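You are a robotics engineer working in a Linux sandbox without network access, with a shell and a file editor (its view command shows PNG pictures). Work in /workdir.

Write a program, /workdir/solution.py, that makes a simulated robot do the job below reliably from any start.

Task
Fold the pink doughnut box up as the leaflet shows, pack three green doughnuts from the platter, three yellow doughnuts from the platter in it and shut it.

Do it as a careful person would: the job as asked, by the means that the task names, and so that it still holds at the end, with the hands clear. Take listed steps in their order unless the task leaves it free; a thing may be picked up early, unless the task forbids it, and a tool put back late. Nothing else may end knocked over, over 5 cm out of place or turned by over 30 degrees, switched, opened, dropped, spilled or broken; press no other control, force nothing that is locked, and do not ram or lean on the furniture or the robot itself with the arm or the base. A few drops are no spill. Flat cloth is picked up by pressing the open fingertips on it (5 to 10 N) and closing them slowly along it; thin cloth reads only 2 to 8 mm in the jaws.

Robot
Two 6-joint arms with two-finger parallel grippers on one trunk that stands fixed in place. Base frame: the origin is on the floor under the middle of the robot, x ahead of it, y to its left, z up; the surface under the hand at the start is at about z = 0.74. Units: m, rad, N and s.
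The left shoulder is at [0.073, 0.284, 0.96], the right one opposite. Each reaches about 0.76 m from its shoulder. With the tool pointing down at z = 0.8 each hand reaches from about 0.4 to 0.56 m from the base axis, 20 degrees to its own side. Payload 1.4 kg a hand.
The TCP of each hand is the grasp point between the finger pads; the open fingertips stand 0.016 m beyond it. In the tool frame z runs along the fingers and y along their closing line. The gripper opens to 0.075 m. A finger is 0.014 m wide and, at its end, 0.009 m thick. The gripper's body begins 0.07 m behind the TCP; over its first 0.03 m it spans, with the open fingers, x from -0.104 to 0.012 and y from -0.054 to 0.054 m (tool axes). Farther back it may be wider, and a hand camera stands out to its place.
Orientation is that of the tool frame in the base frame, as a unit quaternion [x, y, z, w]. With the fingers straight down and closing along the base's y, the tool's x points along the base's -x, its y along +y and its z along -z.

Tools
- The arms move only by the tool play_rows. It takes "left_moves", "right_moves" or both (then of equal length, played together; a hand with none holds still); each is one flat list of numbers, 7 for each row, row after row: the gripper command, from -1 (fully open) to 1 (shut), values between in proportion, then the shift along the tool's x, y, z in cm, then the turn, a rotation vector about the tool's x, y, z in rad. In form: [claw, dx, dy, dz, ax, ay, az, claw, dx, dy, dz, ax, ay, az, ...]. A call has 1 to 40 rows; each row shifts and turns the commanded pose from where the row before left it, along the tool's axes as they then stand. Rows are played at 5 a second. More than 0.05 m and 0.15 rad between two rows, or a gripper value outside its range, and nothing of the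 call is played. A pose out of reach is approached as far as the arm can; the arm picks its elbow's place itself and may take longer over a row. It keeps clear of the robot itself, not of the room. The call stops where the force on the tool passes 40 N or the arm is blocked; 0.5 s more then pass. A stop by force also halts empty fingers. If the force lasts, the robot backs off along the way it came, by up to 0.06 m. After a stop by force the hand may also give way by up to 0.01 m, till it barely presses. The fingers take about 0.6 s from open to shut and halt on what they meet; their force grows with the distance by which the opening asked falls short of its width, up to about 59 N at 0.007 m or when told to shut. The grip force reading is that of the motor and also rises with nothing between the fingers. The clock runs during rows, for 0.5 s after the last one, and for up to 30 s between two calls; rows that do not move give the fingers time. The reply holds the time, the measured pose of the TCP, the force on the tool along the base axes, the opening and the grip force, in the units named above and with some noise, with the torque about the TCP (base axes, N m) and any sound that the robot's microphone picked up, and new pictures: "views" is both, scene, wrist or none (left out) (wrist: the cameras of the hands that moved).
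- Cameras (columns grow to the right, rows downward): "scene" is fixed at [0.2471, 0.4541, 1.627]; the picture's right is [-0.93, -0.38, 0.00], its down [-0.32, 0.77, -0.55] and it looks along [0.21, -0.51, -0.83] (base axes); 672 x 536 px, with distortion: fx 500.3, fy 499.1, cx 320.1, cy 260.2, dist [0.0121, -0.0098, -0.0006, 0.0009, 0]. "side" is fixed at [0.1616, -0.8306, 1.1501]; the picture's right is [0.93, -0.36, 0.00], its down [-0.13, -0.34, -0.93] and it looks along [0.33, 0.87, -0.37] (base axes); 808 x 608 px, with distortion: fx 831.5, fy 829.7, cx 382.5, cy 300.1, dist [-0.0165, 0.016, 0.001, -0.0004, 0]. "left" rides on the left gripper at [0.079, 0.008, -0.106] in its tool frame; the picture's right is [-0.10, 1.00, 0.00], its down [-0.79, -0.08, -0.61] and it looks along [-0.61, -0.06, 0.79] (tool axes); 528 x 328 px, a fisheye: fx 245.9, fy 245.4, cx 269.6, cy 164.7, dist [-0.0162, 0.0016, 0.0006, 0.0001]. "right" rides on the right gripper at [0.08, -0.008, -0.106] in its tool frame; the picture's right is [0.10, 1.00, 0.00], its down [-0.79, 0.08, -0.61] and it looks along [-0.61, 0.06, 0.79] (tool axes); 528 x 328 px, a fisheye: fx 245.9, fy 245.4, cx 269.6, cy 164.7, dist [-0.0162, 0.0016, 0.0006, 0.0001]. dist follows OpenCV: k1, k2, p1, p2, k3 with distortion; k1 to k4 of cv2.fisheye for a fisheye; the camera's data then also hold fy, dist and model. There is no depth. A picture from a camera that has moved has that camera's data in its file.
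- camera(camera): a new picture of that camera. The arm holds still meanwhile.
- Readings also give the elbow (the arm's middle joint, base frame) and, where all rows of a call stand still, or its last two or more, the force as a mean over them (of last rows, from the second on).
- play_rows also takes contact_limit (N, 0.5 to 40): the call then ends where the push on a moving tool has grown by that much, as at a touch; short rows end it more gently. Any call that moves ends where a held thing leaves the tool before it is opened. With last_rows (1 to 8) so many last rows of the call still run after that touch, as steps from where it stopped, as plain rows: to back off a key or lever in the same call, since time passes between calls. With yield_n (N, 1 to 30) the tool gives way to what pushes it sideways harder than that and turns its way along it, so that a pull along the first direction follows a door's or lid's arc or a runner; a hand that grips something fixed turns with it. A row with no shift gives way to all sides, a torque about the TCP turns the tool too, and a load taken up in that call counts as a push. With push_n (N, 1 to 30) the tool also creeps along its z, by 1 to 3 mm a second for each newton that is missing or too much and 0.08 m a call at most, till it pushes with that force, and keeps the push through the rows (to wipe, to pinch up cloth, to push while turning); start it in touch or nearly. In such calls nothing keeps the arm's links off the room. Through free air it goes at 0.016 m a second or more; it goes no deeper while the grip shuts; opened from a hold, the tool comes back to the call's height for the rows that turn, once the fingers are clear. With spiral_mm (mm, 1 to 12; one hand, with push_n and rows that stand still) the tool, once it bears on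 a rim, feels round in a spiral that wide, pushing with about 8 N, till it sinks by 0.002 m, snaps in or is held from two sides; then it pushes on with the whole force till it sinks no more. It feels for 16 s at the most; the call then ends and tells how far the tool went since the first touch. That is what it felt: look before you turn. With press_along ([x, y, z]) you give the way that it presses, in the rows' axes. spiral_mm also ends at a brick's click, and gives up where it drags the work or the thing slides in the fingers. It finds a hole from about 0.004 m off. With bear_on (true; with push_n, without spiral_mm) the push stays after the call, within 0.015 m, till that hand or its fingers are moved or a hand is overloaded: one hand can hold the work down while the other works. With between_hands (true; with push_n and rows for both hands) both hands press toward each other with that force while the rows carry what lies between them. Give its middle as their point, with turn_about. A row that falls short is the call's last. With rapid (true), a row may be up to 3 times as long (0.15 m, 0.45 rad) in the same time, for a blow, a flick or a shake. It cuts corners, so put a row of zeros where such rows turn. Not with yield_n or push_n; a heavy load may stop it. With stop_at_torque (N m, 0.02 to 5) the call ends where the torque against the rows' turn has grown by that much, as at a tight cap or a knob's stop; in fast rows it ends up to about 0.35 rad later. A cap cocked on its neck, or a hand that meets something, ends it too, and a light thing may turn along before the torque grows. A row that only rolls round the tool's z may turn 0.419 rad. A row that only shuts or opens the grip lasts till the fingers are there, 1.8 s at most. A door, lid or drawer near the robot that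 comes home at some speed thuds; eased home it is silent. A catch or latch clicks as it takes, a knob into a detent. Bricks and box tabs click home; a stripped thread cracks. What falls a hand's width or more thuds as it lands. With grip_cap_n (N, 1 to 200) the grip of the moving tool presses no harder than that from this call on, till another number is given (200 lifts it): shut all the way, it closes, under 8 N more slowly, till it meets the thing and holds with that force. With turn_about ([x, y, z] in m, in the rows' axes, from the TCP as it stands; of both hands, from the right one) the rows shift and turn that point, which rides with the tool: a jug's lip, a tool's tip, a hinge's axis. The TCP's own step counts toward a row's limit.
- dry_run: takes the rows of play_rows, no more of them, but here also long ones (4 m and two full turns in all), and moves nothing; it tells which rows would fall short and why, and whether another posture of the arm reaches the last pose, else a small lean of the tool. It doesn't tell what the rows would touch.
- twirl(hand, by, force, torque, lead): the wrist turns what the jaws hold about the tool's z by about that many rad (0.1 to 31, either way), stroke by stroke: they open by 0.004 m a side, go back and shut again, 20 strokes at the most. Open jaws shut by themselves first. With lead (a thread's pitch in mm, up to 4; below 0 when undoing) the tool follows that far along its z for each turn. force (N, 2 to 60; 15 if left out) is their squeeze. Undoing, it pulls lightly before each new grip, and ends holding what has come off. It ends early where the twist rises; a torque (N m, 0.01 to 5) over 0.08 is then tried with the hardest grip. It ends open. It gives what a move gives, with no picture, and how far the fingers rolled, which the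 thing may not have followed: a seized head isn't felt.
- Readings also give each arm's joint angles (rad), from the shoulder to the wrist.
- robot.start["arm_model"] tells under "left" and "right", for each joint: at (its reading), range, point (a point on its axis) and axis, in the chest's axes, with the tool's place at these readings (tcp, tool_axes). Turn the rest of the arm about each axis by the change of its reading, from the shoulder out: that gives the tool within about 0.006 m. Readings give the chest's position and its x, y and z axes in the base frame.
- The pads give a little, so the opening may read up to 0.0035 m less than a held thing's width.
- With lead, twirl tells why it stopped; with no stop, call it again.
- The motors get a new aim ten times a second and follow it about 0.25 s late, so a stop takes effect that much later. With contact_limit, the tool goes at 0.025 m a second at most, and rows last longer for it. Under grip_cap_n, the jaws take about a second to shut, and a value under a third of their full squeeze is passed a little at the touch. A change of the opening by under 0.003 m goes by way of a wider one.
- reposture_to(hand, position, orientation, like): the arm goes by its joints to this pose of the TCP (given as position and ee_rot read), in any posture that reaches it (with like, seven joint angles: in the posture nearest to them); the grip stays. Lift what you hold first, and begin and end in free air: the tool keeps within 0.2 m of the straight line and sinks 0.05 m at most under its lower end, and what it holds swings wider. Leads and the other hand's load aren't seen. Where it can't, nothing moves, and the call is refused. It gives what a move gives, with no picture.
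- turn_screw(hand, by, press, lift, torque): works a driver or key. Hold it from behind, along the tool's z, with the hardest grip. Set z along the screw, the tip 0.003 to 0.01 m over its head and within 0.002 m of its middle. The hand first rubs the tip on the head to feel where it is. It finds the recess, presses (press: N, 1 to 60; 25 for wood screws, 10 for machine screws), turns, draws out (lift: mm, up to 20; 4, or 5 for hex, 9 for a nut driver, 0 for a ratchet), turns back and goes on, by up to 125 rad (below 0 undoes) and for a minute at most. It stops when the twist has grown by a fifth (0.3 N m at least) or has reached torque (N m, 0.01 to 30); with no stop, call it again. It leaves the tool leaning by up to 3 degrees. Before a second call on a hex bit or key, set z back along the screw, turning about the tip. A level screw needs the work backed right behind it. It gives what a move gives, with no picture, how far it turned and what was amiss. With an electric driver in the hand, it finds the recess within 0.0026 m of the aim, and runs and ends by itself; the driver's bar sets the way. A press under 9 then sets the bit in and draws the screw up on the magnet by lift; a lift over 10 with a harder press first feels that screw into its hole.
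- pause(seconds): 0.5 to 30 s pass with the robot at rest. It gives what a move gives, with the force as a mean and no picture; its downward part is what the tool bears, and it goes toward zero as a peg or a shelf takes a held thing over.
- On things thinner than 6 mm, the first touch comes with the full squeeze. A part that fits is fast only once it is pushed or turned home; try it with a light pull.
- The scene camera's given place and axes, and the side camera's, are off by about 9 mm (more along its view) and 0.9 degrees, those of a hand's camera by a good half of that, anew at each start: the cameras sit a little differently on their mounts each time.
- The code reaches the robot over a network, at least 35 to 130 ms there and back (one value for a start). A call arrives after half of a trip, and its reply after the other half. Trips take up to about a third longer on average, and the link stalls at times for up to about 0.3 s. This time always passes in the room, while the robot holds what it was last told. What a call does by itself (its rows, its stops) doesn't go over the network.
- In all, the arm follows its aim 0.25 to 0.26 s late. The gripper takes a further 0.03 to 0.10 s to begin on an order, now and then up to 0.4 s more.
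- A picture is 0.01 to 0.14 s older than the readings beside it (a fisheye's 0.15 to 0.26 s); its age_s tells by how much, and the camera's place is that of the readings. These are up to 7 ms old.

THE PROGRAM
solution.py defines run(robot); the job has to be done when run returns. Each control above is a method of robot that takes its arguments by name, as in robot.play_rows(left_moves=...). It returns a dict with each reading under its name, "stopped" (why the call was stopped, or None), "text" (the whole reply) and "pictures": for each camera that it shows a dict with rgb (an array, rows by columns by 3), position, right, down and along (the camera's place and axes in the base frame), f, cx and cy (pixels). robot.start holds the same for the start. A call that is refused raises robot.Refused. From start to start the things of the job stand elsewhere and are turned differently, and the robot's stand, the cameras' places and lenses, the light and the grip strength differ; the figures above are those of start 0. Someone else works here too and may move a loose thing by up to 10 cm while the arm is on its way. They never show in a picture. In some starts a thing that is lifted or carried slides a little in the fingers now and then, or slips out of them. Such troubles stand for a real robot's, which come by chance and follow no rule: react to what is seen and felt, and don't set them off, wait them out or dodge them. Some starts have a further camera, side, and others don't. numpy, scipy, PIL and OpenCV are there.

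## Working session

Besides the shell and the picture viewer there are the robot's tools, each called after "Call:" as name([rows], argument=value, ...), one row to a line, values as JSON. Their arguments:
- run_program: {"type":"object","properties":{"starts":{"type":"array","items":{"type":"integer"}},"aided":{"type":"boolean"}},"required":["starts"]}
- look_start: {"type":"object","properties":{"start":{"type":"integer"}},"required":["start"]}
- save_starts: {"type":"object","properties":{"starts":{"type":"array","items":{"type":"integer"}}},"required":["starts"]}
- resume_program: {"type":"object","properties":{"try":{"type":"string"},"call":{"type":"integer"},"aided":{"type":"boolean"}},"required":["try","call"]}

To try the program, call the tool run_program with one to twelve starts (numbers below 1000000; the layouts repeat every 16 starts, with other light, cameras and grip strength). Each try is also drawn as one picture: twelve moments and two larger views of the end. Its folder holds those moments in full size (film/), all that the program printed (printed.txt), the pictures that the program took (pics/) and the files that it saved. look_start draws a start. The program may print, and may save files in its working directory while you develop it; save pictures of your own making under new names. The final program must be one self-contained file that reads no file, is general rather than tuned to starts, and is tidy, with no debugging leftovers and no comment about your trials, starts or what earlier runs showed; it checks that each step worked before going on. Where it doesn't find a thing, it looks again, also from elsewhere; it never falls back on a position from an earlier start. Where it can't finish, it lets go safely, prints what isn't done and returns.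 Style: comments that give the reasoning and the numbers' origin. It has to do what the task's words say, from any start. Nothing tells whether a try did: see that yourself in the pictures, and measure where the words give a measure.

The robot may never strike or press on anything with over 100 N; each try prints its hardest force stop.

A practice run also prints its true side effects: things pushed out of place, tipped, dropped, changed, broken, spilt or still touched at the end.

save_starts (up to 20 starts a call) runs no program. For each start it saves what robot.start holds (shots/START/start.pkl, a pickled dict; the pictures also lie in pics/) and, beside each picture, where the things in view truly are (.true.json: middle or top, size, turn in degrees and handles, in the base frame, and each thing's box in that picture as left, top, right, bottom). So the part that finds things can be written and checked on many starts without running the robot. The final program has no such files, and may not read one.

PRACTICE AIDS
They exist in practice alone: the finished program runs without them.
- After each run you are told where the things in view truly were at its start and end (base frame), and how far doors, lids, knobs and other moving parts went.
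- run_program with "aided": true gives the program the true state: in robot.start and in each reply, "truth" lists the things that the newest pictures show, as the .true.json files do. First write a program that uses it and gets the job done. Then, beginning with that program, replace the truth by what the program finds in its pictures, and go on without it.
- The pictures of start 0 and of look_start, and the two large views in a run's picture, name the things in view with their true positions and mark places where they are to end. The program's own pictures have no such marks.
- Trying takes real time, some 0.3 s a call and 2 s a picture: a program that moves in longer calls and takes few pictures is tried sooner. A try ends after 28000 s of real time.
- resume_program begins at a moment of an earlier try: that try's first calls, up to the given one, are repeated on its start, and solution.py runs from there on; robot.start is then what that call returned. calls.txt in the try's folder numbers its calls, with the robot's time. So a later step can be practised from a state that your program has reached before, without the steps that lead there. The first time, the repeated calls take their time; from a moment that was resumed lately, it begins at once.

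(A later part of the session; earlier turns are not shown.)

```bash
cd /workdir; cat src/g_flap.py src/i_pack.py
```

```text
# ----------------------------------------------------------------------------- folding a flap that lies on the table
# A crease springs back fully from up to 14.5 degrees. Bent farther and held for some seconds, it keeps 0.645 of the
# rest, so a panel that is to stand by itself must be bent to about 150 degrees. Bending takes 0.28 N m on the short
# creases and 0.42 N m on the long ones, far more than the blank's weight holds down: each stroke presses on the table too.

YIELD = 14.5


def kept(top):
    return 0.645 * (top - YIELD)


class Crease:
    """A hinge as seen along its axis, at one spot: `out` points along the unfolded panel, `up` to where it folds."""

    def __init__(self, box, name, along=0.0, side=1):
        panel = PANELS[name]
        frame = box.frames()[panel.parent]
        self.angle, self.length, self.side = box.angle[name], panel.length, side
        self.origin = apply(frame, panel.hinge + along * panel.axis)
        self.out, self.up, self.axis = (frame[:3, :3] @ v for v in (panel.out, UP, panel.axis))

    def point(self, out, up):
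        return self.origin + out * self.out + up * self.up

    def turned(self, angle, along, off=0.0):
        """The point of the panel, folded by `angle`, that lies `along` from the hinge and `off` over its middle."""
        return self.point(along * cos(angle) - off * sin(angle), along * sin(angle) + off * cos(angle))

    def hand(self, roll):
        """Jaws across the hinge; a positive roll raises the outer finger. `side` tells which finger that is."""
        y = self.side * self.out
        return rot(np.radians(roll) * self.axis) @ np.array([np.cross(y, -self.up), y, -self.up]).T

    def by_inner(self, p, roll, width):
        return placed(p, self.hand(roll), (0, -self.side * width / 2, 0.015))

    def by_outer(self, p, roll, width, depth=0.0):
        return placed(p, self.hand(roll), (0, self.side * width / 2, 0.015 - depth))


def pitched(T, point, degrees):
    """The pose leaned about the jaws' closing line."""
    return turn_about(point, T[:3, 1], np.radians(degrees)) @ T


def pick(arm, options, plan):
    option, margin = arm.choose(options, plan)
    if margin < -0.005:
        raise Failed("a stroke is out of reach")
    return option


def pinch_steps(c, pitch, press, error=np.zeros(3)):
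    """The inner finger presses the card down behind the hinge, the outer one squeezes the cut edge,
    and the hand rolls about the inner tip, so that friction lifts the edge to 44 degrees."""
    start = max(0, c.angle)
    rise, run = c.length * sin(start), c.length * cos(start)
    inset = min(0.021, 0.069 - run) - error @ c.out

    def step(inset, roll, width, force, ask, at, push=0.0, lift=0.0):
        p = c.point(-inset, CARD / 2 + lift + max(0, 0.007 * sin(roll))) + error - (error @ c.out) * c.out
        # Leaning a little puts the pads' corners on the card, which hold best.
        T = pose(0.007 * sin(pitch) * UP) @ pitched(c.by_inner(p, roll, width), p, pitch)
        return Step(T, ask, -force * c.up - push * c.out, p + at * c.out)

    wide, width = min(OPEN, inset + run + 0.008), inset + run - 0.002
    down = [step(inset, -2.5, wide, force, wide, wide / 2, lift=lift) for force, lift in ((0, 0.06), (0, 0.008), (3, 0), (8, 0))]
    grab = [step(inset, -2.5, wide, force, wide, wide / 2) for force in (press / 2 + 4, press - 2, press)]
    grab.append(step(width - run, -2.5, width, press, 0, 0.4 * width))
    lift = []
    for angle in np.arange(start + 4, 45, 4):
        width -= 0.0005
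        height, span = c.length * sin(angle) - CARD, np.hypot(width, rise)
        inset = np.sqrt(span ** 2 - height ** 2) - c.length * cos(angle)
        roll = np.degrees(np.arcsin(height / span) - np.arctan2(rise, width))
        late = np.interp(angle, (24, 44), (0, 1))
        force, moment = press * (1 - 0.15 * late), 0.4 * min(1, (angle - start) / 15) * (1 - 0.4 * late)
        lift.append(step(inset, roll, width, force, 0, -0.004 - moment / force, 3 * cos(roll) ** 4 * (1 - late)))
    wide = min(OPEN, width + 0.02)
    away = [step(inset, roll, wide, 4, wide, 0), step(inset, 0.7 * roll, wide, 0, wide, 0, lift=0.02),
            step(inset + 0.02, 0, wide, 0, wide, 0, lift=0.075),
            step(0.14, 0, wide, 0, wide, 0, lift=0.075)]  # only a slanting view shows how high the edge stays
    return down, grab, lift, away


def pinch(rig, name, k):
    """Lift a flat flap's edge enough to get a finger under it. Friction barely does it, so each try differs a little."""
    arm = rig.left
    along, pitch, press = ((0, 9, 18), (0, 12, 18), (0.015, 9, 19), (-0.015, 12, 17), (0, 6, 19))[k % 5]

    def plan(side, **more):
        return pinch_steps(Crease(rig.box, name, along, side), pitch, press, **more)

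    side = pick(arm, (1, -1) if k % 4 < 2 else (-1, 1), lambda side: [plan(side)[0][-1], plan(side)[2][-1]])
    rig.approach(arm, plan(side)[0][0])
    down = plan(side)[0]
    done = rig.move(arm, down[:2], pace=0.02) and rig.move(arm, down[2:], pace=0.005)
    # Friction holds the tips where they landed, so go on from there.
    _, grab, lift, away = plan(side, error=(arm.tips() - apply(down[-1].T, (0, 0, 0.015))) * done)
    done = done and rig.move(arm, grab, pace=0.02, rest=2, grip_cap_n=11) and rig.move(arm, lift[:1], pace=0.02)
    done = done and rig.move(arm, lift[1:], pace=0.02, rest=8, grip_cap_n=18)
    if done:
        rig.withdraw(arm, away, grip_cap_n=200)
    else:
        rig.let_go(arm)
    rig.look(arm, {name: (0, 30)})


def fold_steps(c, top, via, drag, to, inside):
    """The jaws close on a flap whose edge is up, which raises it to 90 degrees, and the hand rolls on with it to `top`.
    The box rides along: by the motion `via` first, then by `drag` towards the robot, and in the end it is left at `to`.
    The table bears the hand's push `inside` the hinge."""
    roll = -3 if c.angle < 30 else 0
    depth = min(0.018, c.length * sin(c.angle) - (0 if c.angle < 22 else 0.004))  # of the edge up the outer finger
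    force = 0.28 / inside

    def step(angle, roll, width, ask, force=0.0, moment=0.28, off=(0, 0)):
        p = c.turned(angle, c.length, -CARD / 2) + off[0] * c.out + off[1] * c.up
        return Step(c.by_outer(p, roll, width, depth), ask, -force * c.up, c.point(-moment / max(force, 1), 0))

    def clamped(angle, force, moment):
        shift = pose((-drag * np.interp(angle, (96, top - 8), (0, 1)), 0, 0))
        return step(angle, angle - 90, CARD, 0, force, moment).moved(shift @ via)

    width = min(0.062, (CARD + depth * cos(c.angle - roll)) / sin(c.angle - roll))
    wide = min(OPEN, width + 0.016)
    close = [step(c.angle, roll, wide, wide, off=(0.008, 0.06)), step(c.angle, roll, wide, wide, off=(0.008, 0.004)),
             step(c.angle, roll, wide, wide, force * (c.angle < 22), 0, (0.008, 0))]
    for w in np.linspace(width, CARD, max(1, int((width - CARD) / 0.0033)) + 1):
        angle = roll + np.degrees(np.arctan2(depth, w) + np.arcsin(min(1, CARD / np.hypot(w, depth))))
        # Ask for just so much less as gives the squeeze that bends the crease (8400 N a metre).
        close.append(step(angle, roll, w, max(0, w - min(0.007, 0.55 / np.hypot(w, depth) / 8400)), force))
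    close[-1].width = 0
    # Past 138 degrees a side's ears meet the blank, which takes more.
    bend = [clamped(a, force, 0.28 + 0.005 * max(0, a - 138)) for a in np.linspace(90, top, 2 + int((top - 90) / 5))]
    rest = kept(top) + 2
    away = [clamped(a, force / 2, 0.1) for a in np.linspace(top, max(rest, 88), 2 + int((top - 88) / 6))[1:]]
    away += [s.moved(to) for s in (step(max(rest, 88), max(rest, 88) - 90, CARD, 0), step(rest, 0, 0.03, 0.03, off=(0.013, 0.002)),
                                   step(rest, 0, 0.03, 0.03, off=(0.013, 0.07)))]
    return close, bend, away


def fold(rig, name, top, via=None, to=None, along=0.0):
    arm = rig.left

    def plan(side, drag):
        box = rig.box
        c, there = Crease(box, name, along, side), box.motion(box.place if via is None else via)
        overhang = rig.room.front + 0.02 - (apply(there, c.origin)[0] - drag)
        return fold_steps(c, top, there, drag, box.motion(box.place if to is None else to), max(0.08, overhang))

    # Rolled towards the robot, the wrist only reaches close to it: there the box has to come along.
    for drag in np.arange(0, 0.2, 0.01):
        side, margin = arm.choose((1, -1), lambda side: plan(side, drag)[0][2:3] + plan(side, drag)[1][::-3][::-1])
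        if margin > 0.05:
            break
    else:
        raise Failed(f"the {name} is out of reach")
    rig.approach(arm, plan(side, drag)[0][0])
    close, bend, away = plan(side, drag)
    if rig.move(arm, close[1:3]) and rig.squeeze(arm, close[3:], pace=0.02, rest=1) and arm.holds_card():
        rig.withdraw(arm, away, rig.move(arm, bend, pace=0.02, rest=40))
        # Pressed on the blank, a side's ears are bent back a little.
        ears = {ear: -15 for ear in HINGES if PANELS[ear].parent == name and abs(rig.box.angle[ear]) < 5}
        rig.box = rig.box.copy(to, {name: kept(top), **ears})
    else:
        rig.let_go(arm)
    rig.look(arm, {name: (0, 100)})


def slide(rig, shift):
    """Drag the flat blank under the open fingertips, which grip it better (0.6) than the table does (0.35)."""
    def plan(yaw):
        R, p = hand_down(rig.box.yaw + yaw), apply(rig.box.T, (0, 0.05, CARD))  # the blank's centre of weight
        press, pull = -6 * UP, 2.3 * unit(shift)
        end = 1.3 * shift + 0.008 * unit(shift)  # the tips creep over the card as well
        way = ((0.07 * UP, 0 * UP), (0.008 * UP, 0 * UP), (0, press), (0, press + pull), (end, press + pull), (end, press),
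               (end + 0.004 * UP, 0 * UP), (end + 0.07 * UP, 0 * UP))
        return [Step(placed(p + d, R), 0.06, force, p + d) for d, force in way]

    yaw = pick(rig.left, (0, 90, -90), plan)
    rig.approach(rig.left, plan(yaw)[0])
    steps = plan(yaw)
    rig.withdraw(rig.left, steps[-2:], rig.move(rig.left, steps[1:-2]))
    rig.box.place[:2] += shift[:2]
    rig.look(rig.left)


def carry(rig, place, tolerance=0.015, by=None):
    """Pull the box to that place by a side that stands; this also sets that side upright."""
    arm, goal = rig.left, on_table(*place, rig.box.z)

    def plan(option):
        name, side = option
        c, there = Crease(rig.box, name, 0, side), rig.box.motion(place)
        leans = 0.04 * cos(c.angle)

        def step(ask, out=0.0, up=0.0):
            return Step(placed(c.point(out, c.length - 0.022 + up), c.hand(0)), ask)

        return ([step(0.04, leans, 0.06), step(0.04, leans), step(0, leans), step(0, leans / 2), step(0)],
                [step(0, up=0.002), step(0, up=0.002).moved(there), step(0).moved(there)],
                [s.moved(there) for s in (step(0.04, leans / 2), step(0.04, leans), step(0.04, leans, 0.06))])

    def attempt(_):
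        # Upright and nearer than 0.27 m, the hand would come too close to the robot's body.
        options = [(name, side) for name in ([by] if by else ["far side", "near side"]) for side in (1, -1)
                   if rig.box.angle[name] > 60 and min(part[0].T[0, 3] for part in plan((name, side))) > 0.27]
        if not options:
            return slide(rig, goal[:3, 3] - rig.box.T[:3, 3])
        option = pick(arm, options, lambda option: [part[-1] for part in plan(option)])
        rig.approach(arm, plan(option)[0][0])
        take, pull, away = plan(option)
        if rig.move(arm, take[1:], rest=1) and arm.holds_card() and rig.move(arm, pull):
            rig.withdraw(arm, away)
            rig.shift_box(rig.box.copy(place))
            righted.append(option[0])
        else:
            rig.let_go(arm)
        rig.look(arm)

    righted = [None]
    until(lambda: gap(rig.box.T, goal) < tolerance * (1 + 0.5 * (len(righted) - 1)) and by in righted, attempt, 5,
          "the box could not be moved to where it is worked on")


# ----------------------------------------------------------------------------- packing
# Two rows of three, clear of the wings and the flap that come down along the walls. The corners come first:
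# they are the hardest to get the fingers into.

SLOTS = [(0.065, 0.035), (-0.065, 0.035), (0.065, -0.031), (-0.065, -0.031), (0, 0.035), (0, -0.031)]
WANTED = {"green": 3, "yellow": 3}
GRIP = (0, 0, 0.009)  # of the tool, at a doughnut's middle: the pads then hold it at its widest


def over_doughnut(place, R, lift, width=None):
    return Step(placed(place + lift * UP, R, GRIP), width)


def packed(rig):
    """The doughnuts that lie inside the walls."""
    return [d for d in rig.doughnuts if (np.abs(apply(inv(rig.box.T), d.place)[:2]) < (0.109, 0.075)).all()]


def missing(rig, among):
    return {colour: count - sum(d.colour == colour for d in among) for colour, count in WANTED.items()}


def survey(rig):
    """Look for the doughnuts to the right of the box, and farther afield till all are found."""
    def attempt(k):
        arm, x, y = spots[k]
        rig.park(rig.left if arm is rig.right else rig.right)
        rig.goto(arm, rig.lookout(arm, np.array([x, y, 0]), 60 if arm is rig.right else -60, 0.21), picture=True)
        rig.see_doughnuts(rig.view(arm))

    x, y = rig.box.place[:2]
    u, v = (x - 0.02, y - 0.34) if rig.room.rim is None else rig.room.rim.mean(0)[:2]
    spots = [(rig.right, u, v + shift) for shift in (-0.06, 0.05, 0.16, -0.17)] + [(rig.left, x, y + shift) for shift in (0, -0.1, 0.1)]
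    until(lambda: max(missing(rig, rig.doughnuts).values()) <= 0, attempt, len(spots), "not all doughnuts were found")


def holds(rig, arm, place, width, pitch, others):
    """The best way to stand round a doughnut at that place with the hand so pitched: (clearance, orientation) or None."""
    hand, ways = hand_points(width), []
    for yaw in range(-180, 180, 15):
        T = placed(place, hand_down(yaw, pitch, yaw), GRIP)
        # The robot keeps the wrist, 0.16 m behind the fingers, 0.225 m or more before its body's axis.
        if apply(T, (0, 0, -0.16))[0] > 0.225 and all(gap(T, other) > 0.05 for other in rig.failed_grips):
            points = apply(T, hand)
            low = points[points[:, 2] < place[2] + 0.004]
            gaps = [rig.box.clearance(points[points[:, 2] > place[2]]).min(), np.linalg.norm(low[:, None] - rig.room.rim, axis=-1).min()]
            ways.append((min(gaps + [d.clearance(points).min() for d in others]), T[:3, :3]))
    for clearance, R in sorted(ways, key=lambda way: -way[0])[:14]:
        if arm.margin([over_doughnut(place, R, lift) for lift in (0, 0.075)]) > 0.04:
            return clearance, R
    return None


def free_slot(rig, others):
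    """The first slot that is not taken, shifted a little away from doughnuts that crowd it."""
    grid = np.stack(np.meshgrid(np.linspace(-0.07, 0.07, 71), np.linspace(-0.034, 0.042, 39), [MIDDLE]), -1).reshape(-1, 3)
    room = np.min([np.linalg.norm(apply(rig.box.T, grid) - d.place, axis=1) for d in others] + [np.ones(len(grid))], axis=0)
    for allowed in (0.012, 1):
        for slot in SLOTS:
            off = np.linalg.norm(grid[:, :2] - slot, axis=1) + 10 * np.maximum(0, 0.06 - room)
            if off.min() < allowed and room[off.argmin()] > 0.055:
                return grid[off.argmin()]
    return None


def plan_move(rig):
    """Which arm takes which doughnut to which slot, with what pitch and orientation of the hand at its place."""
    inside = packed(rig)
    lacking = missing(rig, inside)
    loose = [d for d in rig.doughnuts if d not in inside and lacking[d.colour] > 0]
    slot = free_slot(rig, inside)
    if slot is None:
        # One lies across two slots: put that right first.
        loose = [max(inside, key=lambda d: np.linalg.norm(apply(inv(rig.box.T), d.place)[:2] - SLOTS, axis=1).min())]
        slot = free_slot(rig, [d for d in inside if d not in loose])
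    # The hand must lean alike at both ends, or the doughnut would be set down askew.
    plans = []
    for arm in (rig.right, rig.left):
        for pitch in (0, 10, 20, 30):
            there = holds(rig, arm, apply(rig.box.T, slot), 0.064, pitch, [d for d in inside if d not in loose])
            for d in sorted(loose, key=lambda d: -np.linalg.norm(d.place - arm.points[0])) if there else ():
                here = holds(rig, arm, d.place, 0.07, pitch, [other for other in rig.doughnuts if other is not d])
                if here:
                    plans.append((min(here[0], there[0], 0.004) - pitch * 1e-5, arm, d, slot, pitch, here[1]))
                    if here[0] > 0.002:
                        break
        # The left arm is calibrated less well over the platter, so it only stands in.
        if plans and max(plan[0] for plan in plans) > -0.008:
            break
    if not plans:
        raise Failed("a doughnut is out of reach")
    return max(plans, key=lambda plan: plan[0])[1:]


def pick_up(rig, arm, doughnut, R):
    """Returns the place it was taken from, or None."""
    rig.goto(arm, over_doughnut(doughnut.place, R, 0.075, 0.07), picture=True)
    rig.see_doughnuts(rig.view(arm))
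    near = [d for d in rig.doughnuts if d.colour == doughnut.colour and np.linalg.norm(d.place - doughnut.place) < 0.015]
    if not near:
        raise Again
    place = near[0].place
    done = rig.move(arm, [over_doughnut(place, R, 0.03)], pace=0.02) and rig.move(arm, [over_doughnut(place, R, 0)], pace=0.008, rest=1)
    # 6 N hold it without denting it.
    if done and rig.move(arm, [over_doughnut(place, R, 0, 0)], rest=6, grip_cap_n=6) and arm.holds_doughnut():
        rig.doughnuts.remove(near[0])
        rig.move(arm, [over_doughnut(place, R, 0.075)], pace=0.02)
        return place
    rig.failed_grips.append(over_doughnut(place, R, 0).T)
    return None


def over_slot(rig, arm, slot, pitch):
    """Carry the doughnut over its slot, wherever the box now is. Returns place and orientation, or None."""
    for _ in range(3):
        before, way = rig.box, holds(rig, arm, apply(rig.box.T, slot), 0.064, pitch, packed(rig))
        if way is None or not arm.holds_doughnut():
            break
        if rig.goto(arm, over_doughnut(apply(before.T, slot), way[1], 0.075, 0), picture=True):
            if rig.look(arm) and gap(before.T, rig.box.T) < 0.025:
                return apply(rig.box.T, slot), way[1]
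    return None


def pack_one(rig):
    arm, doughnut, slot, pitch, R = plan_move(rig)
    rig.park(rig.left if arm is rig.right else rig.right)
    origin = pick_up(rig, arm, doughnut, R)
    if origin is not None:
        goal = over_slot(rig, arm, slot, pitch)
        if goal is None and arm.holds_doughnut():
            goal = origin, R
            rig.goto(arm, over_doughnut(*goal, 0.075, 0))
        if arm.holds_doughnut() and rig.move(arm, [over_doughnut(*goal, 0.06), over_doughnut(*goal, 0.025)]):
            rig.move(arm, [over_doughnut(*goal, -0.001)], pace=0.006, rest=1)
    T = arm.pose()
    rig.move(arm, [Step(T, 0.064)], rest=3, grip_cap_n=200)
    rig.move(arm, [Step(pose((0, 0, max(0.0, rig.box.z + 0.1 - T[2, 3]))) @ T)], pace=0.015, picture=True)
    rig.see_doughnuts(rig.view(arm))


def pack(rig):
    def attempt(_):
        station = stations(rig.room)["packing"]
        if gap(rig.box.T, on_table(*station, rig.box.z)) > (0.05 if packed(rig) else 0.025):
            rig.park(rig.right)
            carry(rig, station, 0.02)
        survey(rig)
        if not done():
            pack_one(rig)

    def done():
        return max(missing(rig, packed(rig)).values()) <= 0

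    until(done, attempt, 20, "not all doughnuts are in the box")
```

```bash
cd /workdir; cat dev/dbg.py; sed -n '/DONE 5/,$p' runs/090_start208/log.txt | cut -c1-200 | grep -v nuts
```

```text
# ===== development layer =====
import pickle,os,time,traceback
np.set_printoptions(precision=3,suppress=True,linewidth=170)
NAMES={'left side':'near side','right side':'far side','left front ear':'near front ear','right front ear':'far front ear','left back ear':'near back ear','right back ear':'far back ear','left lid wing':'near wing','right lid wing':'far wing'}
FRONT=[.312,.192,.2,.16,.244,.19,.18,.2,.244,.192,.244,.148,.2,.194,.256,.3];BACK=[.692,.564,.584,.555,.624,.56,.564,.556,.612,.568,.64,.512,.572,.556,.616,.66]
OVERRIDE=True;DUMP=True;PEEK=set()
def start_no(): return int(os.getcwd().split('start')[-1])
def ini(n): return ''.join(w[0] for w in n.split()) if n!='lid' else 'lid'
def mm(v): return str((np.array(v)*1e3).round().astype(int).tolist()).replace(' ','')
def say(*a):
    with open('log.txt','a') as f: print(*a,file=f)
def truth(reply):
    out={}
    for t in reply.get('truth',[]):
        n=t['name'].replace('pink doughnut box ','');n=NAMES.get(n,n)
        if 'now' in t: out[n]=t['now']
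        if n=='pink doughnut box': out['box']=np.r_[t['centre'][:2],np.radians(t['yaw'])]
        if n in('green doughnut','yellow doughnut'): out.setdefault('nuts',[]).append((n[0],np.array(t['centre']),t['tilt']))
    return out
def force(a):
    T,points,axes=a.chain(a.q);doubt=np.array([0.5,1.2,1.2,0.08,0.08,0.07]);J=np.cross(axes,apply(T,(0,0,0.015))-points)
    return np.linalg.lstsq(J/doubt[:,None],(a.q-a.command)*STIFFNESS/doubt,rcond=None)[0]
def news(g,t):
    o=''
    for k,v in t.items():
        if k not in('box','nuts') and abs(v-g.last.get(k,0))>1.5: o+=f' {ini(k)}={v:.0f}';g.last[k]=v
    return o
def log(g,tag,a):
    B=inv(g.box.T);T=B@a.pose();D=B@a.pose(a.aim);tip=apply(T,(0,0,0.015));t=truth(g.reply)
    o=f"    {g.robot.n} {tag} {a.hand[0]}{mm(tip)} e{mm(tip-apply(D,(0,0,0.015)))} F{mm(B[:3,:3]@force(a)/1e3)} w{a.width*1e3:.1f}"
    if 'box' in t and hasattr(g,'bias'): o+=f" box{mm(t['box']+g.bias-g.box.place)}"
    if tag=='latch' and 'wall top' in t: o+=f" ask{a.asked*1e3:.1f} sq{g.reply[a.hand+'_grasp_force']:.0f} {t.get('front wall',0):.1f}/{t['wall top']:.1f}/{t.get('inner wall',0):.1f}";news(g,t)
    say(o+news(g,t))
class Spy:
    def __init__(s,robot,n=0): s.r=robot;s.n=n;s.start=robot.start;s.Refused=robot.Refused;s.clock=0
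    def __getattr__(s,k):
        f=getattr(s.r,k)
        def call(**kw):
            try: r=f(**kw)
            except s.Refused as e: say('  REFUSED',s.n,k,str(e)[:150]);raise
            s.n+=1;s.clock=r.get('clock',s.clock)
            for l in r['text'].split('\n'):
                if l and not l.startswith(('stops so','clock','left_','right_','chest','head','left joints allow','right joints allow','camera','picture','taken')): say('  TXT',s.n,l[:170 if 'reach' in l else 65].replace('the force on the tool passed its limit at','').replace('(the readings are from after','').replace('the commanded pose is now',''))
            return r
        return call
G=globals();STACK=[]
_follow=follow
def follow(view,box,loose,ranges,drift):
    g=G['RIG'];b,sh,d=_follow(view,box,loose,ranges,drift);t=truth(g.reply);o='';bad=False
    if DUMP: pickle.dump(dict(pic=dict(g.reply['pictures'][view.arm.hand],rgb=cv2.imencode('.png',view.rgb)[1]),T=view.T,place=box.place,z=box.z,angle=box.angle,loose=loose,ranges=ranges,drift=drift,truth=t,bias=getattr(g,'bias',0),hand=view.arm.hand,width=view.width,mount=view.arm.mount),open(f'look{g.robot.n:03d}.pkl','wb'))
    if 'box' in t and hasattr(g,'bias'):
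        e=b.place-t['box']-g.bias
        if np.linalg.norm(e[:2])>0.006 or abs(e[2])>0.025: o+=' off'+mm(e)
        if OVERRIDE and (np.linalg.norm(e[:2])>0.013 or abs(e[2])>0.06): b.place=t['box']+g.bias;bad=True
    for n in b.angle:
        if n in t and n not in g.locked and (abs(b.angle[n]-t[n])>(2.5 if n in ranges else 6)):
            o+=f' {ini(n)}{b.angle[n]:.0f}/{t[n]:.0f}'
            if OVERRIDE and abs(b.angle[n]-t[n])>(6 if n in ranges else 25) and not (STACK[-1:]==['roll'] and ranges): b.angle[n]=t[n];bad=True
    if o or sh<0.6 or any(d[n]>3 for n in ranges): say(f'    look {g.robot.n} {sh:.2f}'+o+''.join(f' d{ini(n)}={d[n]:.0f}' for n in ranges if d[n]>2)+(' OVERRIDE' if bad else ''))
    g.seen=getattr(g,'seen','')+news(g,t)
    return b,sh,d
def traced(name):
    f=G[name]
    def call(g,*a,**k):
        STACK.append(name);n=g.robot.n;g.seen='';o=''
        try: return f(g,*a,**k)
        except Exception as e: o=' '+type(e).__name__;raise
        finally:
            STACK.pop();who=[x for x in a if isinstance(x,str)];seen=g.seen;g.seen=''
            if g.robot.n>n: say(f"  {n} {name} {' '.join(f'{ini(x)}>{g.box.angle[x]:.0f}' for x in who)}{o} at{mm(g.box.place)}{seen}")
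    G[name]=call
for _n in('pinch','fold','slide','carry','twist','tilt','roll','seat','latch','lift_back','raise_back','shut','pack_one'): traced(_n)
_move=Rig.move
def move(g,arm,steps,pace=0.012,**k):
    peek=bool(STACK) and STACK[-1] in PEEK and 'truth' in g.robot.start
    ok=_move(g,arm,steps,pace,**k)
    if peek and k.get('rest',0)>0: g.reply=dict(g.reply,**g.robot.camera(camera=arm.hand))
    if peek and k.get('rest',0)>0 or not ok: log(g,STACK[-1] if STACK else '',arm)
    return ok
Rig.move=move
_squeeze=Rig.squeeze
def squeeze(g,arm,steps,pace=0.012,**k):
    peek=bool(STACK) and STACK[-1] in PEEK and 'truth' in g.robot.start
    ok=_squeeze(g,arm,steps,pace,**k)
    if peek and k.get('rest',0)>0: g.reply=dict(g.reply,**g.robot.camera(camera=arm.hand))
    if peek and k.get('rest',0)>0 or not ok: log(g,STACK[-1] if STACK else '',arm)
    return ok
Rig.squeeze=squeeze
_holds=Arm.holds_card
def holds_card(a):
    if not _holds(a):
        g=G['RIG'];sq=g.reply[a.hand+'_grasp_force']
        if 'truth' in g.robot.start: g.reply=dict(g.reply,**g.robot.camera(camera=a.hand))
        log(g,f'no card sq{sq:.0f}',a)
    return _holds(a)
Arm.holds_card=holds_card
_see=Rig.see_doughnuts
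def see(g,view,*a):
    _see(g,view,*a);t=truth(g.reply).get('nuts',[]);B=inv(g.box.T)
    if DUMP: pickle.dump(dict(pic=dict(g.reply['pictures'][view.arm.hand],rgb=cv2.imencode('.png',view.rgb)[1]),T=view.T,z=g.box.z,truth=t),open(f'nuts{g.robot.n:03d}.pkl','wb'))
    tb=truth(g.reply).get('box')
    say(f'    nuts {g.robot.n} {len(g.doughnuts)} in',*[d.colour[0]+mm(apply(B,d.place)[:2]) for d in packed(g)],'true',*[] if tb is None else [c+mm(p)+(f't{k}' if k>3 else '') for c,p,k in[(c,apply(inv(on_table(*tb,0.74)),p),k) for c,p,k in t] if abs(p[1])<0.08])
Rig.see_doughnuts=see
_room=Room.__init__
def room(s,views,box):
    g=G['RIG'];t=truth(g.robot.start);n=start_no()%16
    if DUMP: pickle.dump(dict(views=[dict(rgb=cv2.imencode('.png',v.rgb)[1],T=v.T,focal=v.focal,centre=v.centre,dist=v.dist,width=v.width,mount=v.arm.mount) for v in views],place=box.place,z=box.z),open('room.pkl','wb'))
    t=truth(g.reply) or t
    _room(s,views,box)
    say(f'  room {s.front:.3f}/{FRONT[n]} {s.back:.3f}/{BACK[n]} misfits',g.misfits.round(1),f'z{box.z:.4f}')
Room.__init__=room
_sight=Rig.sight
def sight(g,view):
    ok=_sight(g,view);t=truth(g.reply)
    if 'box' in t: g.bias=g.box.place-t['box']
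    return ok
Rig.sight=sight
def save(g,k):
    plain=lambda o:dict(o.__dict__)
    pickle.dump(dict(n=g.robot.n,left=plain(g.left),right=plain(g.right),box=plain(g.box),room=plain(g.room),nuts=[plain(d) for d in g.doughnuts],rest={k:v for k,v in g.__dict__.items() if k not in('left','right','box','room','doughnuts','robot','reply','sightings','all')}),open(f'state{k}.pkl','wb'))
def make(cls,d): o=cls.__new__(cls);o.__dict__.update(d);return o
def restore(robot,run,k):
    d=pickle.load(open(f'/workdir/runs/{run}/state{k}.pkl','rb'));g=make(Rig,d['rest']);g.robot=Spy(robot,d['n']);g.reply=dict(robot.start,pictures={})
    g.left,g.right,g.box,g.room,g.doughnuts=make(Arm,d['left']),make(Arm,d['right']),make(Box,d['box']),make(Room,d['room']),[make(Doughnut,x) for x in d['nuts']]
    if robot.start.get('left_joint angles'): g.left.read(robot.start);g.right.read(robot.start)
    return g
def drive(robot,first=0,last=99,run=None):
    if run is None: g=Rig(Spy(robot));g.last={}
    else:
        g=restore(robot,run,first-1);t={}
        for a in(g.left,g.right): a.adrift=True;g.resync(a)
        for cam in('scene','right','left'): t.update(truth(g.robot.camera(camera=cam)))
        if 'box' in t: g.box.place=t['box']+g.bias
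        g.box.angle.update({n:t[n] for n in g.box.angle if n in t and n not in g.locked});say('state',mm(g.box.place),{ini(n):round(t[n]) for n in g.box.angle if abs(t.get(n,0))>2})
    G['RIG']=g
    for k,(name,step) in list(enumerate(STEPS))[first:last+1]:
        try: step(g)
        except Exception as e:
            say('FAILED',k,name,repr(e),'' if isinstance(e,Failed) else traceback.format_exc()[-600:]);print('FAILED',k,repr(e));return g
        save(g,k);say(f'DONE {k} {step.__name__} call {g.robot.n} t{g.robot.clock:.0f} cpu{time.process_time():.0f}')
    g.park(g.right);g.park(g.left);print('ALL DONE');return g
_resync=Rig.resync
def resync(g,arm):
    e=gap(arm.pose(),arm.pose(arm.aim));G.setdefault('GAPS',[]).append(e)
    if e>0.012 and not arm.adrift: say(f'    gap {g.robot.n} {arm.hand} {e*1e3:.0f}',STACK)
    _resync(g,arm)
Rig.resync=resync
DONE 5 fold_back_ears call 153 t624 cpu136
  153 carry  at[490,170,-11]
    look 158 0.89 off[8,5,-1]
    look 164 0.86 off[8,0,-10] dnw=3
  157 pinch nw>19 at[492,166,-6] nw=18
    look 165 0.79 off[6,2,-13]
  164 fold nw>88 at[477,170,-27] nw=88
    look 171 0.87 nbe91/84
    look 174 0.78 off[6,4,-21]
  170 carry  at[378,246,-17]
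    look 175 0.88 off[10,5,-10]
    look 181 0.96 off[10,7,-1] fw19/16 dfw=3
  174 pinch fw>19 at[381,249,-15] fw=16
    look 182 0.96 off[13,5,3]
    185 no card sq15 l[116,224,29] e[11,4,-2] F[0,0,1] w7.2 box[-11,-4,-3] fw=66
    look 188 0.98 off[13,5,0] fw28/31 dfw=2
  181 fold fw>28 at[383,248,21] fw=31
    look 189 0.92 off[12,6,1]
    look 194 0.88 off[11,5,4]
  188 fold fw>86 at[382,248,25] fw=86
    look 195 0.74 off[9,5,1]
    look 201 0.62 off[10,4,-5]
  194 pinch lf>2 at[381,258,16] lf=4
    look 202 0.74 off[10,5,-7]
    look 208 0.65 off[10,3,3] lf13/16 dlf=3
  201 pinch lf>13 at[381,252,7] fw=77 lf=16
    look 209 0.76 off[9,6,-1]
    look 214 0.73 off[10,6,0]
  208 fold lf>76 at[384,260,4] lf=76
DONE 6 crease_lid call 214 t873 cpu194
    look 215 0.48 off[7,4,-17]
    look 216 0.87 off[7,3,3]
    look 217 0.52 off[7,2,-3]
    look 220 0.52
  214 carry  at[371,142,-4]
    look 224 0.79 off[6,5,1]
    look 227 0.78 off[7,4,-8] bw19/14
  223 lift_back  at[377,148,-5] bw=14
    look 231 0.60 off[4,5,-14] bw45/39
  227 raise_back  at[374,151,-10] bw=39
DONE 7 fold_back call 232 t976 cpu217
  233 carry  at[417,93,-8] fbe=84
    look 244 0.74 bw44/37
  237 pack_one  at[416,96,10]
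  TXT 254 right hand out of reach, approached as far as the arm can: row 12 (row 12: joint 4 at its end (1 is at the shoulder); short by 0.013 m and 0.035 rad)
    look 256 0.66 bw45/37 nbe73/85
  248 pack_one  at[415,97,9] bw=37
  260 pack_one  at[415,97,9]
  266 pack_one  at[411,105,-15] bw=33
  276 pack_one  Again at[411,105,-15]
    look 283 0.72 bw39/33 nbe72/85
  277 pack_one  at[421,97,3]
  287 pack_one  at[416,99,-1]
    look 303 0.76 nbe78/85
  297 pack_one  at[416,99,-2]
DONE 8 pack call 307 t1221 cpu269
    look 308 0.70 nbe78/85
  307 shut  at[413,98,-10]
    look 321 0.42 off[4,26,-3] bw90/46 lid46/21 nbe78/86 dlid=3
    look 321 0.80 nw94/87 nbe78/86
    look 322 0.77 off[-4,5,-1]
  321 shut  at[421,53,-14]
    look 334 0.46 bw91/46 lid87/21 nbe73/86 dlid=2
    look 334 0.65 nbe74/86
    look 335 0.77 nbe74/86
    look 338 0.88 nbe74/87
  334 carry  at[416,91,-21]
    look 339 0.76 nbe74/87
  338 shut  at[412,93,-20]
    look 351 0.44 bw91/46 lid87/21 nbe69/87 dlid=2
    look 351 0.65 nbe72/87
    look 352 0.84 nbe72/87
    look 355 0.88 nbe72/86
  351 carry  at[414,93,-20]
    look 356 0.70 off[-4,6,-2] nbe72/86
  355 shut  at[408,94,-15]
    look 368 0.45 off[5,4,-5] bw91/46 lid87/21 nbe69/86 dlid=2
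    look 368 0.62 nbe66/86
FAILED 9 shutting the lid Failed('the lid does not stay shut') 
```

```bash
cd /workdir; ls runs/090_start192 runs/090_start192/pics | head -80; sed -n '315,332p' runs/090_start192/calls.txt | cut -c1-200; cat runs/090_start192/printed.txt | tail -20; for d in runs/08[5-7]*start{160,176,175,191,144,128} runs/08*start1{12,28}; do [ -d $d ] && (echo $d; sed -n '/DONE 6/,$p' $d/log.txt | grep -v nuts | cut -c1-160 | grep -v "^    look" ); done 2>/dev/null | head -120
```

```text
runs/090_start192:
calls.txt
film
film.png
log.txt
look017.pkl
look019.pkl
look020.pkl
look022.pkl
look023.pkl
look029.pkl
look030.pkl
look035.pkl
look036.pkl
look042.pkl
look043.pkl
look044.pkl
look049.pkl
look050.pkl
look053.pkl
look054.pkl
look059.pkl
look060.pkl
look064.pkl
look065.pkl
look068.pkl
look069.pkl
look073.pkl
look074.pkl
look077.pkl
look078.pkl
look081.pkl
look082.pkl
look085.pkl
look086.pkl
look088.pkl
look108.pkl
look109.pkl
look112.pkl
look113.pkl
look114.pkl
look119.pkl
look121.pkl
look124.pkl
look125.pkl
look126.pkl
look131.pkl
look134.pkl
look137.pkl
look138.pkl
look144.pkl
look146.pkl
look152.pkl
look153.pkl
look159.pkl
look160.pkl
look165.pkl
look166.pkl
look169.pkl
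look170.pkl
look176.pkl
look177.pkl
look184.pkl
look186.pkl
look192.pkl
look193.pkl
look198.pkl
look199.pkl
look205.pkl
look206.pkl
look212.pkl
look213.pkl
look219.pkl
look220.pkl
look226.pkl
look227.pkl
look232.pkl
look233.pkl
look234.pkl
look235.pkl
315 1294.6 s play_rows
316 1296.1 s play_rows
317 1299.0 s play_rows
318 1305.5 s play_rows
319 1308.6 s play_rows
320 1310.9 s play_rows
321 1317.8 s play_rows
322 1319.7 s play_rows
323 1321.6 s play_rows
324 1323.3 s play_rows
325 1325.6 s play_rows
326 1334.3 s play_rows
327 1337.0 s play_rows
328 1345.6 s pause
329 1345.8 s camera
330 1356.3 s play_rows
331 1359.3 s play_rows
332 1361.0 s play_rows
FAILED 9 Failed('the lid does not stay shut')
runs/087_start160
DONE 6 crease_lid call 181 t782 cpu168
  181 carry  at[371,136,-3]
  188 lift_back  at[375,144,-9] bw=16
  192 raise_back  at[373,148,-15] bw=42
DONE 7 fold_back call 197 t878 cpu191
  198 carry  at[409,101,-2] fbe=85
  202 pack_one  at[407,101,1]
  213 pack_one  at[411,98,3] bw=36
  223 pack_one  at[410,99,0]
  233 pack_one  at[422,95,32]
  243 pack_one  at[421,94,37]
  253 pack_one  at[422,96,37]
DONE 8 pack call 263 t1104 cpu245
  263 shut  at[420,96,32]
DONE 9 shut_lid call 282 t1166 cpu253
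END bw=87.6 fw=89.5
END bw=87.6 fw=89.5
END bw=87.6 fw=89.5
runs/087_start176
runs/087_start175
DONE 6 crease_lid call 197 t815 cpu178
  197 carry  at[371,141,-8]
  204 lift_back  at[373,147,-6] bw=14
  208 raise_back  at[371,151,-7] bw=38
DONE 7 fold_back call 213 t909 cpu200
  214 carry  at[402,105,-5] fbe=84 fbe=86
  218 pack_one  at[403,111,4]
  TXT 234 stopped in row 4 (right hand): the held thing left the tool; the 
    234 pack_one r[109,-342,86] e[0,0,0] F[0,0,0] w39.5 box[-1,3,20] lid=8
  229 pack_one  at[403,111,4]
  236 pack_one  at[406,115,20]
  247 pack_one  at[404,117,22] bw=36
  257 pack_one  Again at[404,117,22]
  258 pack_one  Again at[404,117,22]
  259 pack_one  at[411,110,28]
  269 pack_one  at[411,111,31]
  279 pack_one  at[410,107,28]
DONE 8 pack call 289 t1156 cpu262
  289 shut  at[413,106,29]
DONE 9 shut_lid call 309 t1219 cpu269
END bw=90.3
END bw=90.3
END bw=90.3
runs/087_start191
DONE 6 crease_lid call 203 t859 cpu183
  203 carry  at[372,138,1]
  210 lift_back  at[375,147,-1] bw=17
  214 raise_back  at[374,149,0] bw=42
DONE 7 fold_back call 219 t953 cpu205
  220 carry  at[404,106,-3] fbe=85
  224 pack_one  at[406,113,2]
  235 pack_one  at[406,114,34]
  245 pack_one  at[396,121,24] bw=39
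  255 pack_one  at[405,121,27]
  265 pack_one  at[405,121,27]
  271 pack_one  at[407,120,26]
  281 pack_one  at[405,120,31]
DONE 8 pack call 291 t1190 cpu263
  291 shut  at[400,115,5]
DONE 9 shut_lid call 310 t1251 cpu270
END bw=90.1 nw=87.9
END bw=90.1 nw=87.9
END bw=90.1 nw=87.9
runs/086_start128
DONE 6 crease_lid call 218 t897 cpu186
  218 carry  at[370,139,-3]
  226 lift_back  at[373,144,-15] bw=16
  230 raise_back  at[374,146,-20] nbe=86 bw=42
DONE 7 fold_back call 235 t985 cpu204
  235 pack_one  at[369,145,-12] fbe=85
  246 pack_one  at[379,143,2]
  256 pack_one  at[377,148,-25] bw=40
  266 pack_one  at[383,146,-13]
  TXT 285 heard: thud
  278 pack_one  Failed at[383,146,-13] ns=89 bw=38 nbe=84 lid=3
runs/085_start112
runs/086_start128
DONE 6 crease_lid call 218 t897 cpu186
  218 carry  at[370,139,-3]
  226 lift_back  at[373,144,-15] bw=16
  230 raise_back  at[374,146,-20] nbe=86 bw=42
DONE 7 fold_back call 235 t985 cpu204
  235 pack_one  at[369,145,-12] fbe=85
  246 pack_one  at[379,143,2]
  256 pack_one  at[377,148,-25] bw=40
  266 pack_one  at[383,146,-13]
  TXT 285 heard: thud
  278 pack_one  Failed at[383,146,-13] ns=89 bw=38 nbe=84 lid=3
```

```bash
cd /workdir; for d in runs/08[5-7]_* runs/090_*; do echo "$(basename $d | sed 's/start//') $(grep -E '^  [0-9]+ (pinch|fold) (lf|fw)|^  [0-9]+ fold nw' $d/log.txt | sed -E 's/^ +[0-9]+ //; s/ at\[[^]]*\]//' | tr '\n' ';' | sed 's/pinch /p/g; s/fold /F/g') $(grep -E 'FAILED|DONE 9' $d/log.txt | cut -c1-8)"; done
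```

```text
085_112  FAILED 2
085_114 Fnw>83 nw=83;pfw>16 fw=17;Ffw>83 fw=83;plf>19 lf=19;Flf>77 lf=76; DONE 9 s
085_118 Fnw>84 nw=83;pfw>14 fw=15;Ffw>6;pfw>17 fw=21;Ffw>84 fw=83;plf>1;plf>16 fw=81 lf=18;Flf>77 lf=77; DONE 9 s
085_120 Fnw>83 nw=81;pfw>18 fw=19;Ffw>83 fw=83;plf>19 lf=19;Flf>77 lf=77; FAILED 9
085_123 Fnw>83 nw=83;pfw>13 fw=17;pfw>17 fw=20;Ffw>84 fw=84;plf>18 lf=18;Flf>76 lf=76; DONE 9 s
085_125 Fnw>82 nw=82;pfw>17 fw=18;Ffw>52;Ffw>27;Ffw>25 fw=28;Ffw>83 fw=83;plf>3 lf=2;plf>18 lf=18;Flf>77 lf=77; FAILED 8
085_126 Fnw>83 nw=82;pfw>1;pfw>12 fw=12;pfw>16 fw=19;Ffw>83 fw=83;plf>17 lf=15;Flf>26 lf=28;Flf>75 lf=76; FAILED 9
085_127 Fnw>83 nw=82;pfw>15 fw=16;Ffw>83 fw=83;plf>16 lf=19;Flf>78 lf=77; FAILED 9
086_128 Fnw>22;Fnw>88 nw=88;pfw>14 fw=12;Ffw>87 fw=86;plf>17 lf=15;Flf>32 lf=28;Flf>76 lf=76; FAILED 8
086_135 Fnw>86 nw=85;pfw>12 fw=13;pfw>17 fw=20;Ffw>86 fw=87;plf>10 lf=8;plf>19 lf=17;Flf>76 lf=76; DONE 9 s
086_138 Fnw>85 nw=85;pfw>16 fw=20;Ffw>86 fw=86;plf>18 lf=14;Flf>76 lf=75; DONE 9 s
086_142 Fnw>86 nw=85;pfw>17 fw=18;Ffw>86 fw=86;plf>21 lf=21;Flf>75 lf=75; DONE 9 s
086_143 Fnw>87 nw=86;pfw>15 fw=16;Ffw>86 fw=86;plf>6 lf=3;plf>15 fw=84 lf=13;Flf>75 lf=75; DONE 9 s
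086_148 Fnw>88 nw=88;pfw>17 fw=18;Ffw>88 fw=89;plf>18 lf=19;Flf>77 lf=76; DONE 9 s
086_152 Fnw>88 nw=88;pfw>10 fw=12;pfw>13 fw=16;Ffw>13;pfw>17 fw=20;Ffw>89 fw=89;plf>8 lf=8;plf>19 fw=87 lf=18;Flf>76 lf=76; DONE 9 s
086_153 Fnw>88 nw=88;pfw>1;pfw>13 fw=13;Ffw>89 fw=89;plf>16 lf=16;Flf>76 lf=75; DONE 9 s
086_156 Fnw>88 nw=88;pfw>0;pfw>12 fw=11;pfw>16 fw=18;Ffw>88 fw=89;plf>19 fw=85 lf=20;Flf>75 lf=75; DONE 9 s
086_157 Fnw>89 nw=88;pfw>13 fw=14;Ffw>89 fw=89;plf>16 fw=87 lf=18;Flf>75 lf=75; DONE 9 s
087_160 Fnw>88 nw=88;pfw>16 fw=14;Ffw>86 fw=86;plf>3 lf=2;plf>15 fw=84 lf=16;Flf>76 lf=75; DONE 9 s
087_161 Fnw>86 nw=85;pfw>10 fw=14;pfw>16 fw=20;Ffw>86 fw=87;plf>20 lf=18;Flf>76 lf=76; DONE 9 s
087_162 Fnw>86 nw=86;pfw>19 fw=16;Ffw>86 fw=86;plf>15 lf=20;Flf>75 lf=75; DONE 9 s
087_163 Fnw>86 nw=86;pfw>14 fw=15;Ffw>86 fw=86;plf>20 lf=18;Flf>76 lf=75; DONE 9 s
087_165 Fnw>86 nw=86;pfw>17 fw=18;Ffw>10;pfw>19 fw=21;Ffw>86 fw=86;plf>19 lf=18;Flf>76 lf=76; DONE 9 s
087_166 Fnw>89 nw=87;pfw>16 fw=16;Ffw>87 fw=87;plf>18 lf=20;Flf>76 lf=76; DONE 9 s
087_171  FAILED 1
087_175 Fnw>29 nw=30;Fnw>86 nw=85;pfw>13 fw=14;pfw>17 fw=18;Ffw>86 fw=87;plf>3;plf>14 lf=13;Flf>76 lf=76; DONE 9 s
087_176  FAILED 2
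087_191 Fnw>86 nw=86;pfw>0;pfw>12 fw=13;pfw>17 fw=20;Ffw>86 fw=86;plf>18 lf=15;Flf>76 lf=75; DONE 9 s
090_164 Fnw>86 nw=85;pfw>18 fw=19;Ffw>87 fw=86;plf>7 lf=2;plf>14 fw=84 lf=15;Flf>76 lf=75; DONE 9 s
090_167 Fnw>86 nw=86;pfw>13 fw=14;Ffw>86 fw=86;plf>2;plf>19 lf=18;Flf>77 lf=75; DONE 9 s
090_168 Fnw>86 nw=85;pfw>0;pfw>13 fw=16;Ffw>86 fw=86;plf>20 lf=19;Flf>75 lf=76; FAILED 8
090_169 Fnw>86 nw=85;pfw>16 fw=18;Ffw>86 fw=87;plf>4 lf=3;plf>16 fw=83 lf=16;Flf>31 lf=29;Flf>76 lf=76; DONE 9 s
090_170 Fnw>84 nw=85;pfw>-1;pfw>9 fw=12;pfw>18 fw=20;Ffw>86 fw=86;plf>5;plf>17 lf=15;Flf>76 lf=75; DONE 9 s
090_172 Fnw>86 nw=86;pfw>16 fw=17;Ffw>87 fw=87;plf>20 lf=19;Flf>76 lf=76; DONE 9 s
090_173 Fnw>85 nw=85;pfw>10 fw=13;pfw>17 fw=20;Ffw>87 fw=87;plf>15 lf=20;Flf>76 lf=75; DONE 9 s
090_179 Fnw>86 nw=85;pfw>13 fw=15;pfw>15 fw=22;Ffw>86 fw=86;plf>18 lf=19;Flf>76 lf=75; DONE 9 s
090_187 Fnw>86 nw=85;pfw>9 fw=13;pfw>11;pfw>16 fw=20;Ffw>86 fw=86;plf>17 lf=20;Flf>75 lf=75; DONE 9 s
090_192 Fnw>87 nw=87;pfw>14 fw=12;Ffw>10;pfw>19 fw=19;Ffw>87 fw=86;plf>2;plf>3 fw=83 lf=2;plf>13 fw=81 lf=12;Flf>24 lf=24;Flf>76 lf=75; FAILED 9
090_203 Fnw>87 nw=86;pfw>12 fw=16;pfw>19 fw=23;Ffw>86 fw=86;plf>15 lf=18;Flf>75 lf=75; DONE 9 s
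090_208 Fnw>88 nw=88;pfw>19 fw=16;Ffw>28 fw=31;Ffw>86 fw=86;plf>2 lf=4;plf>13 fw=77 lf=16;Flf>76 lf=76; FAILED 9
```

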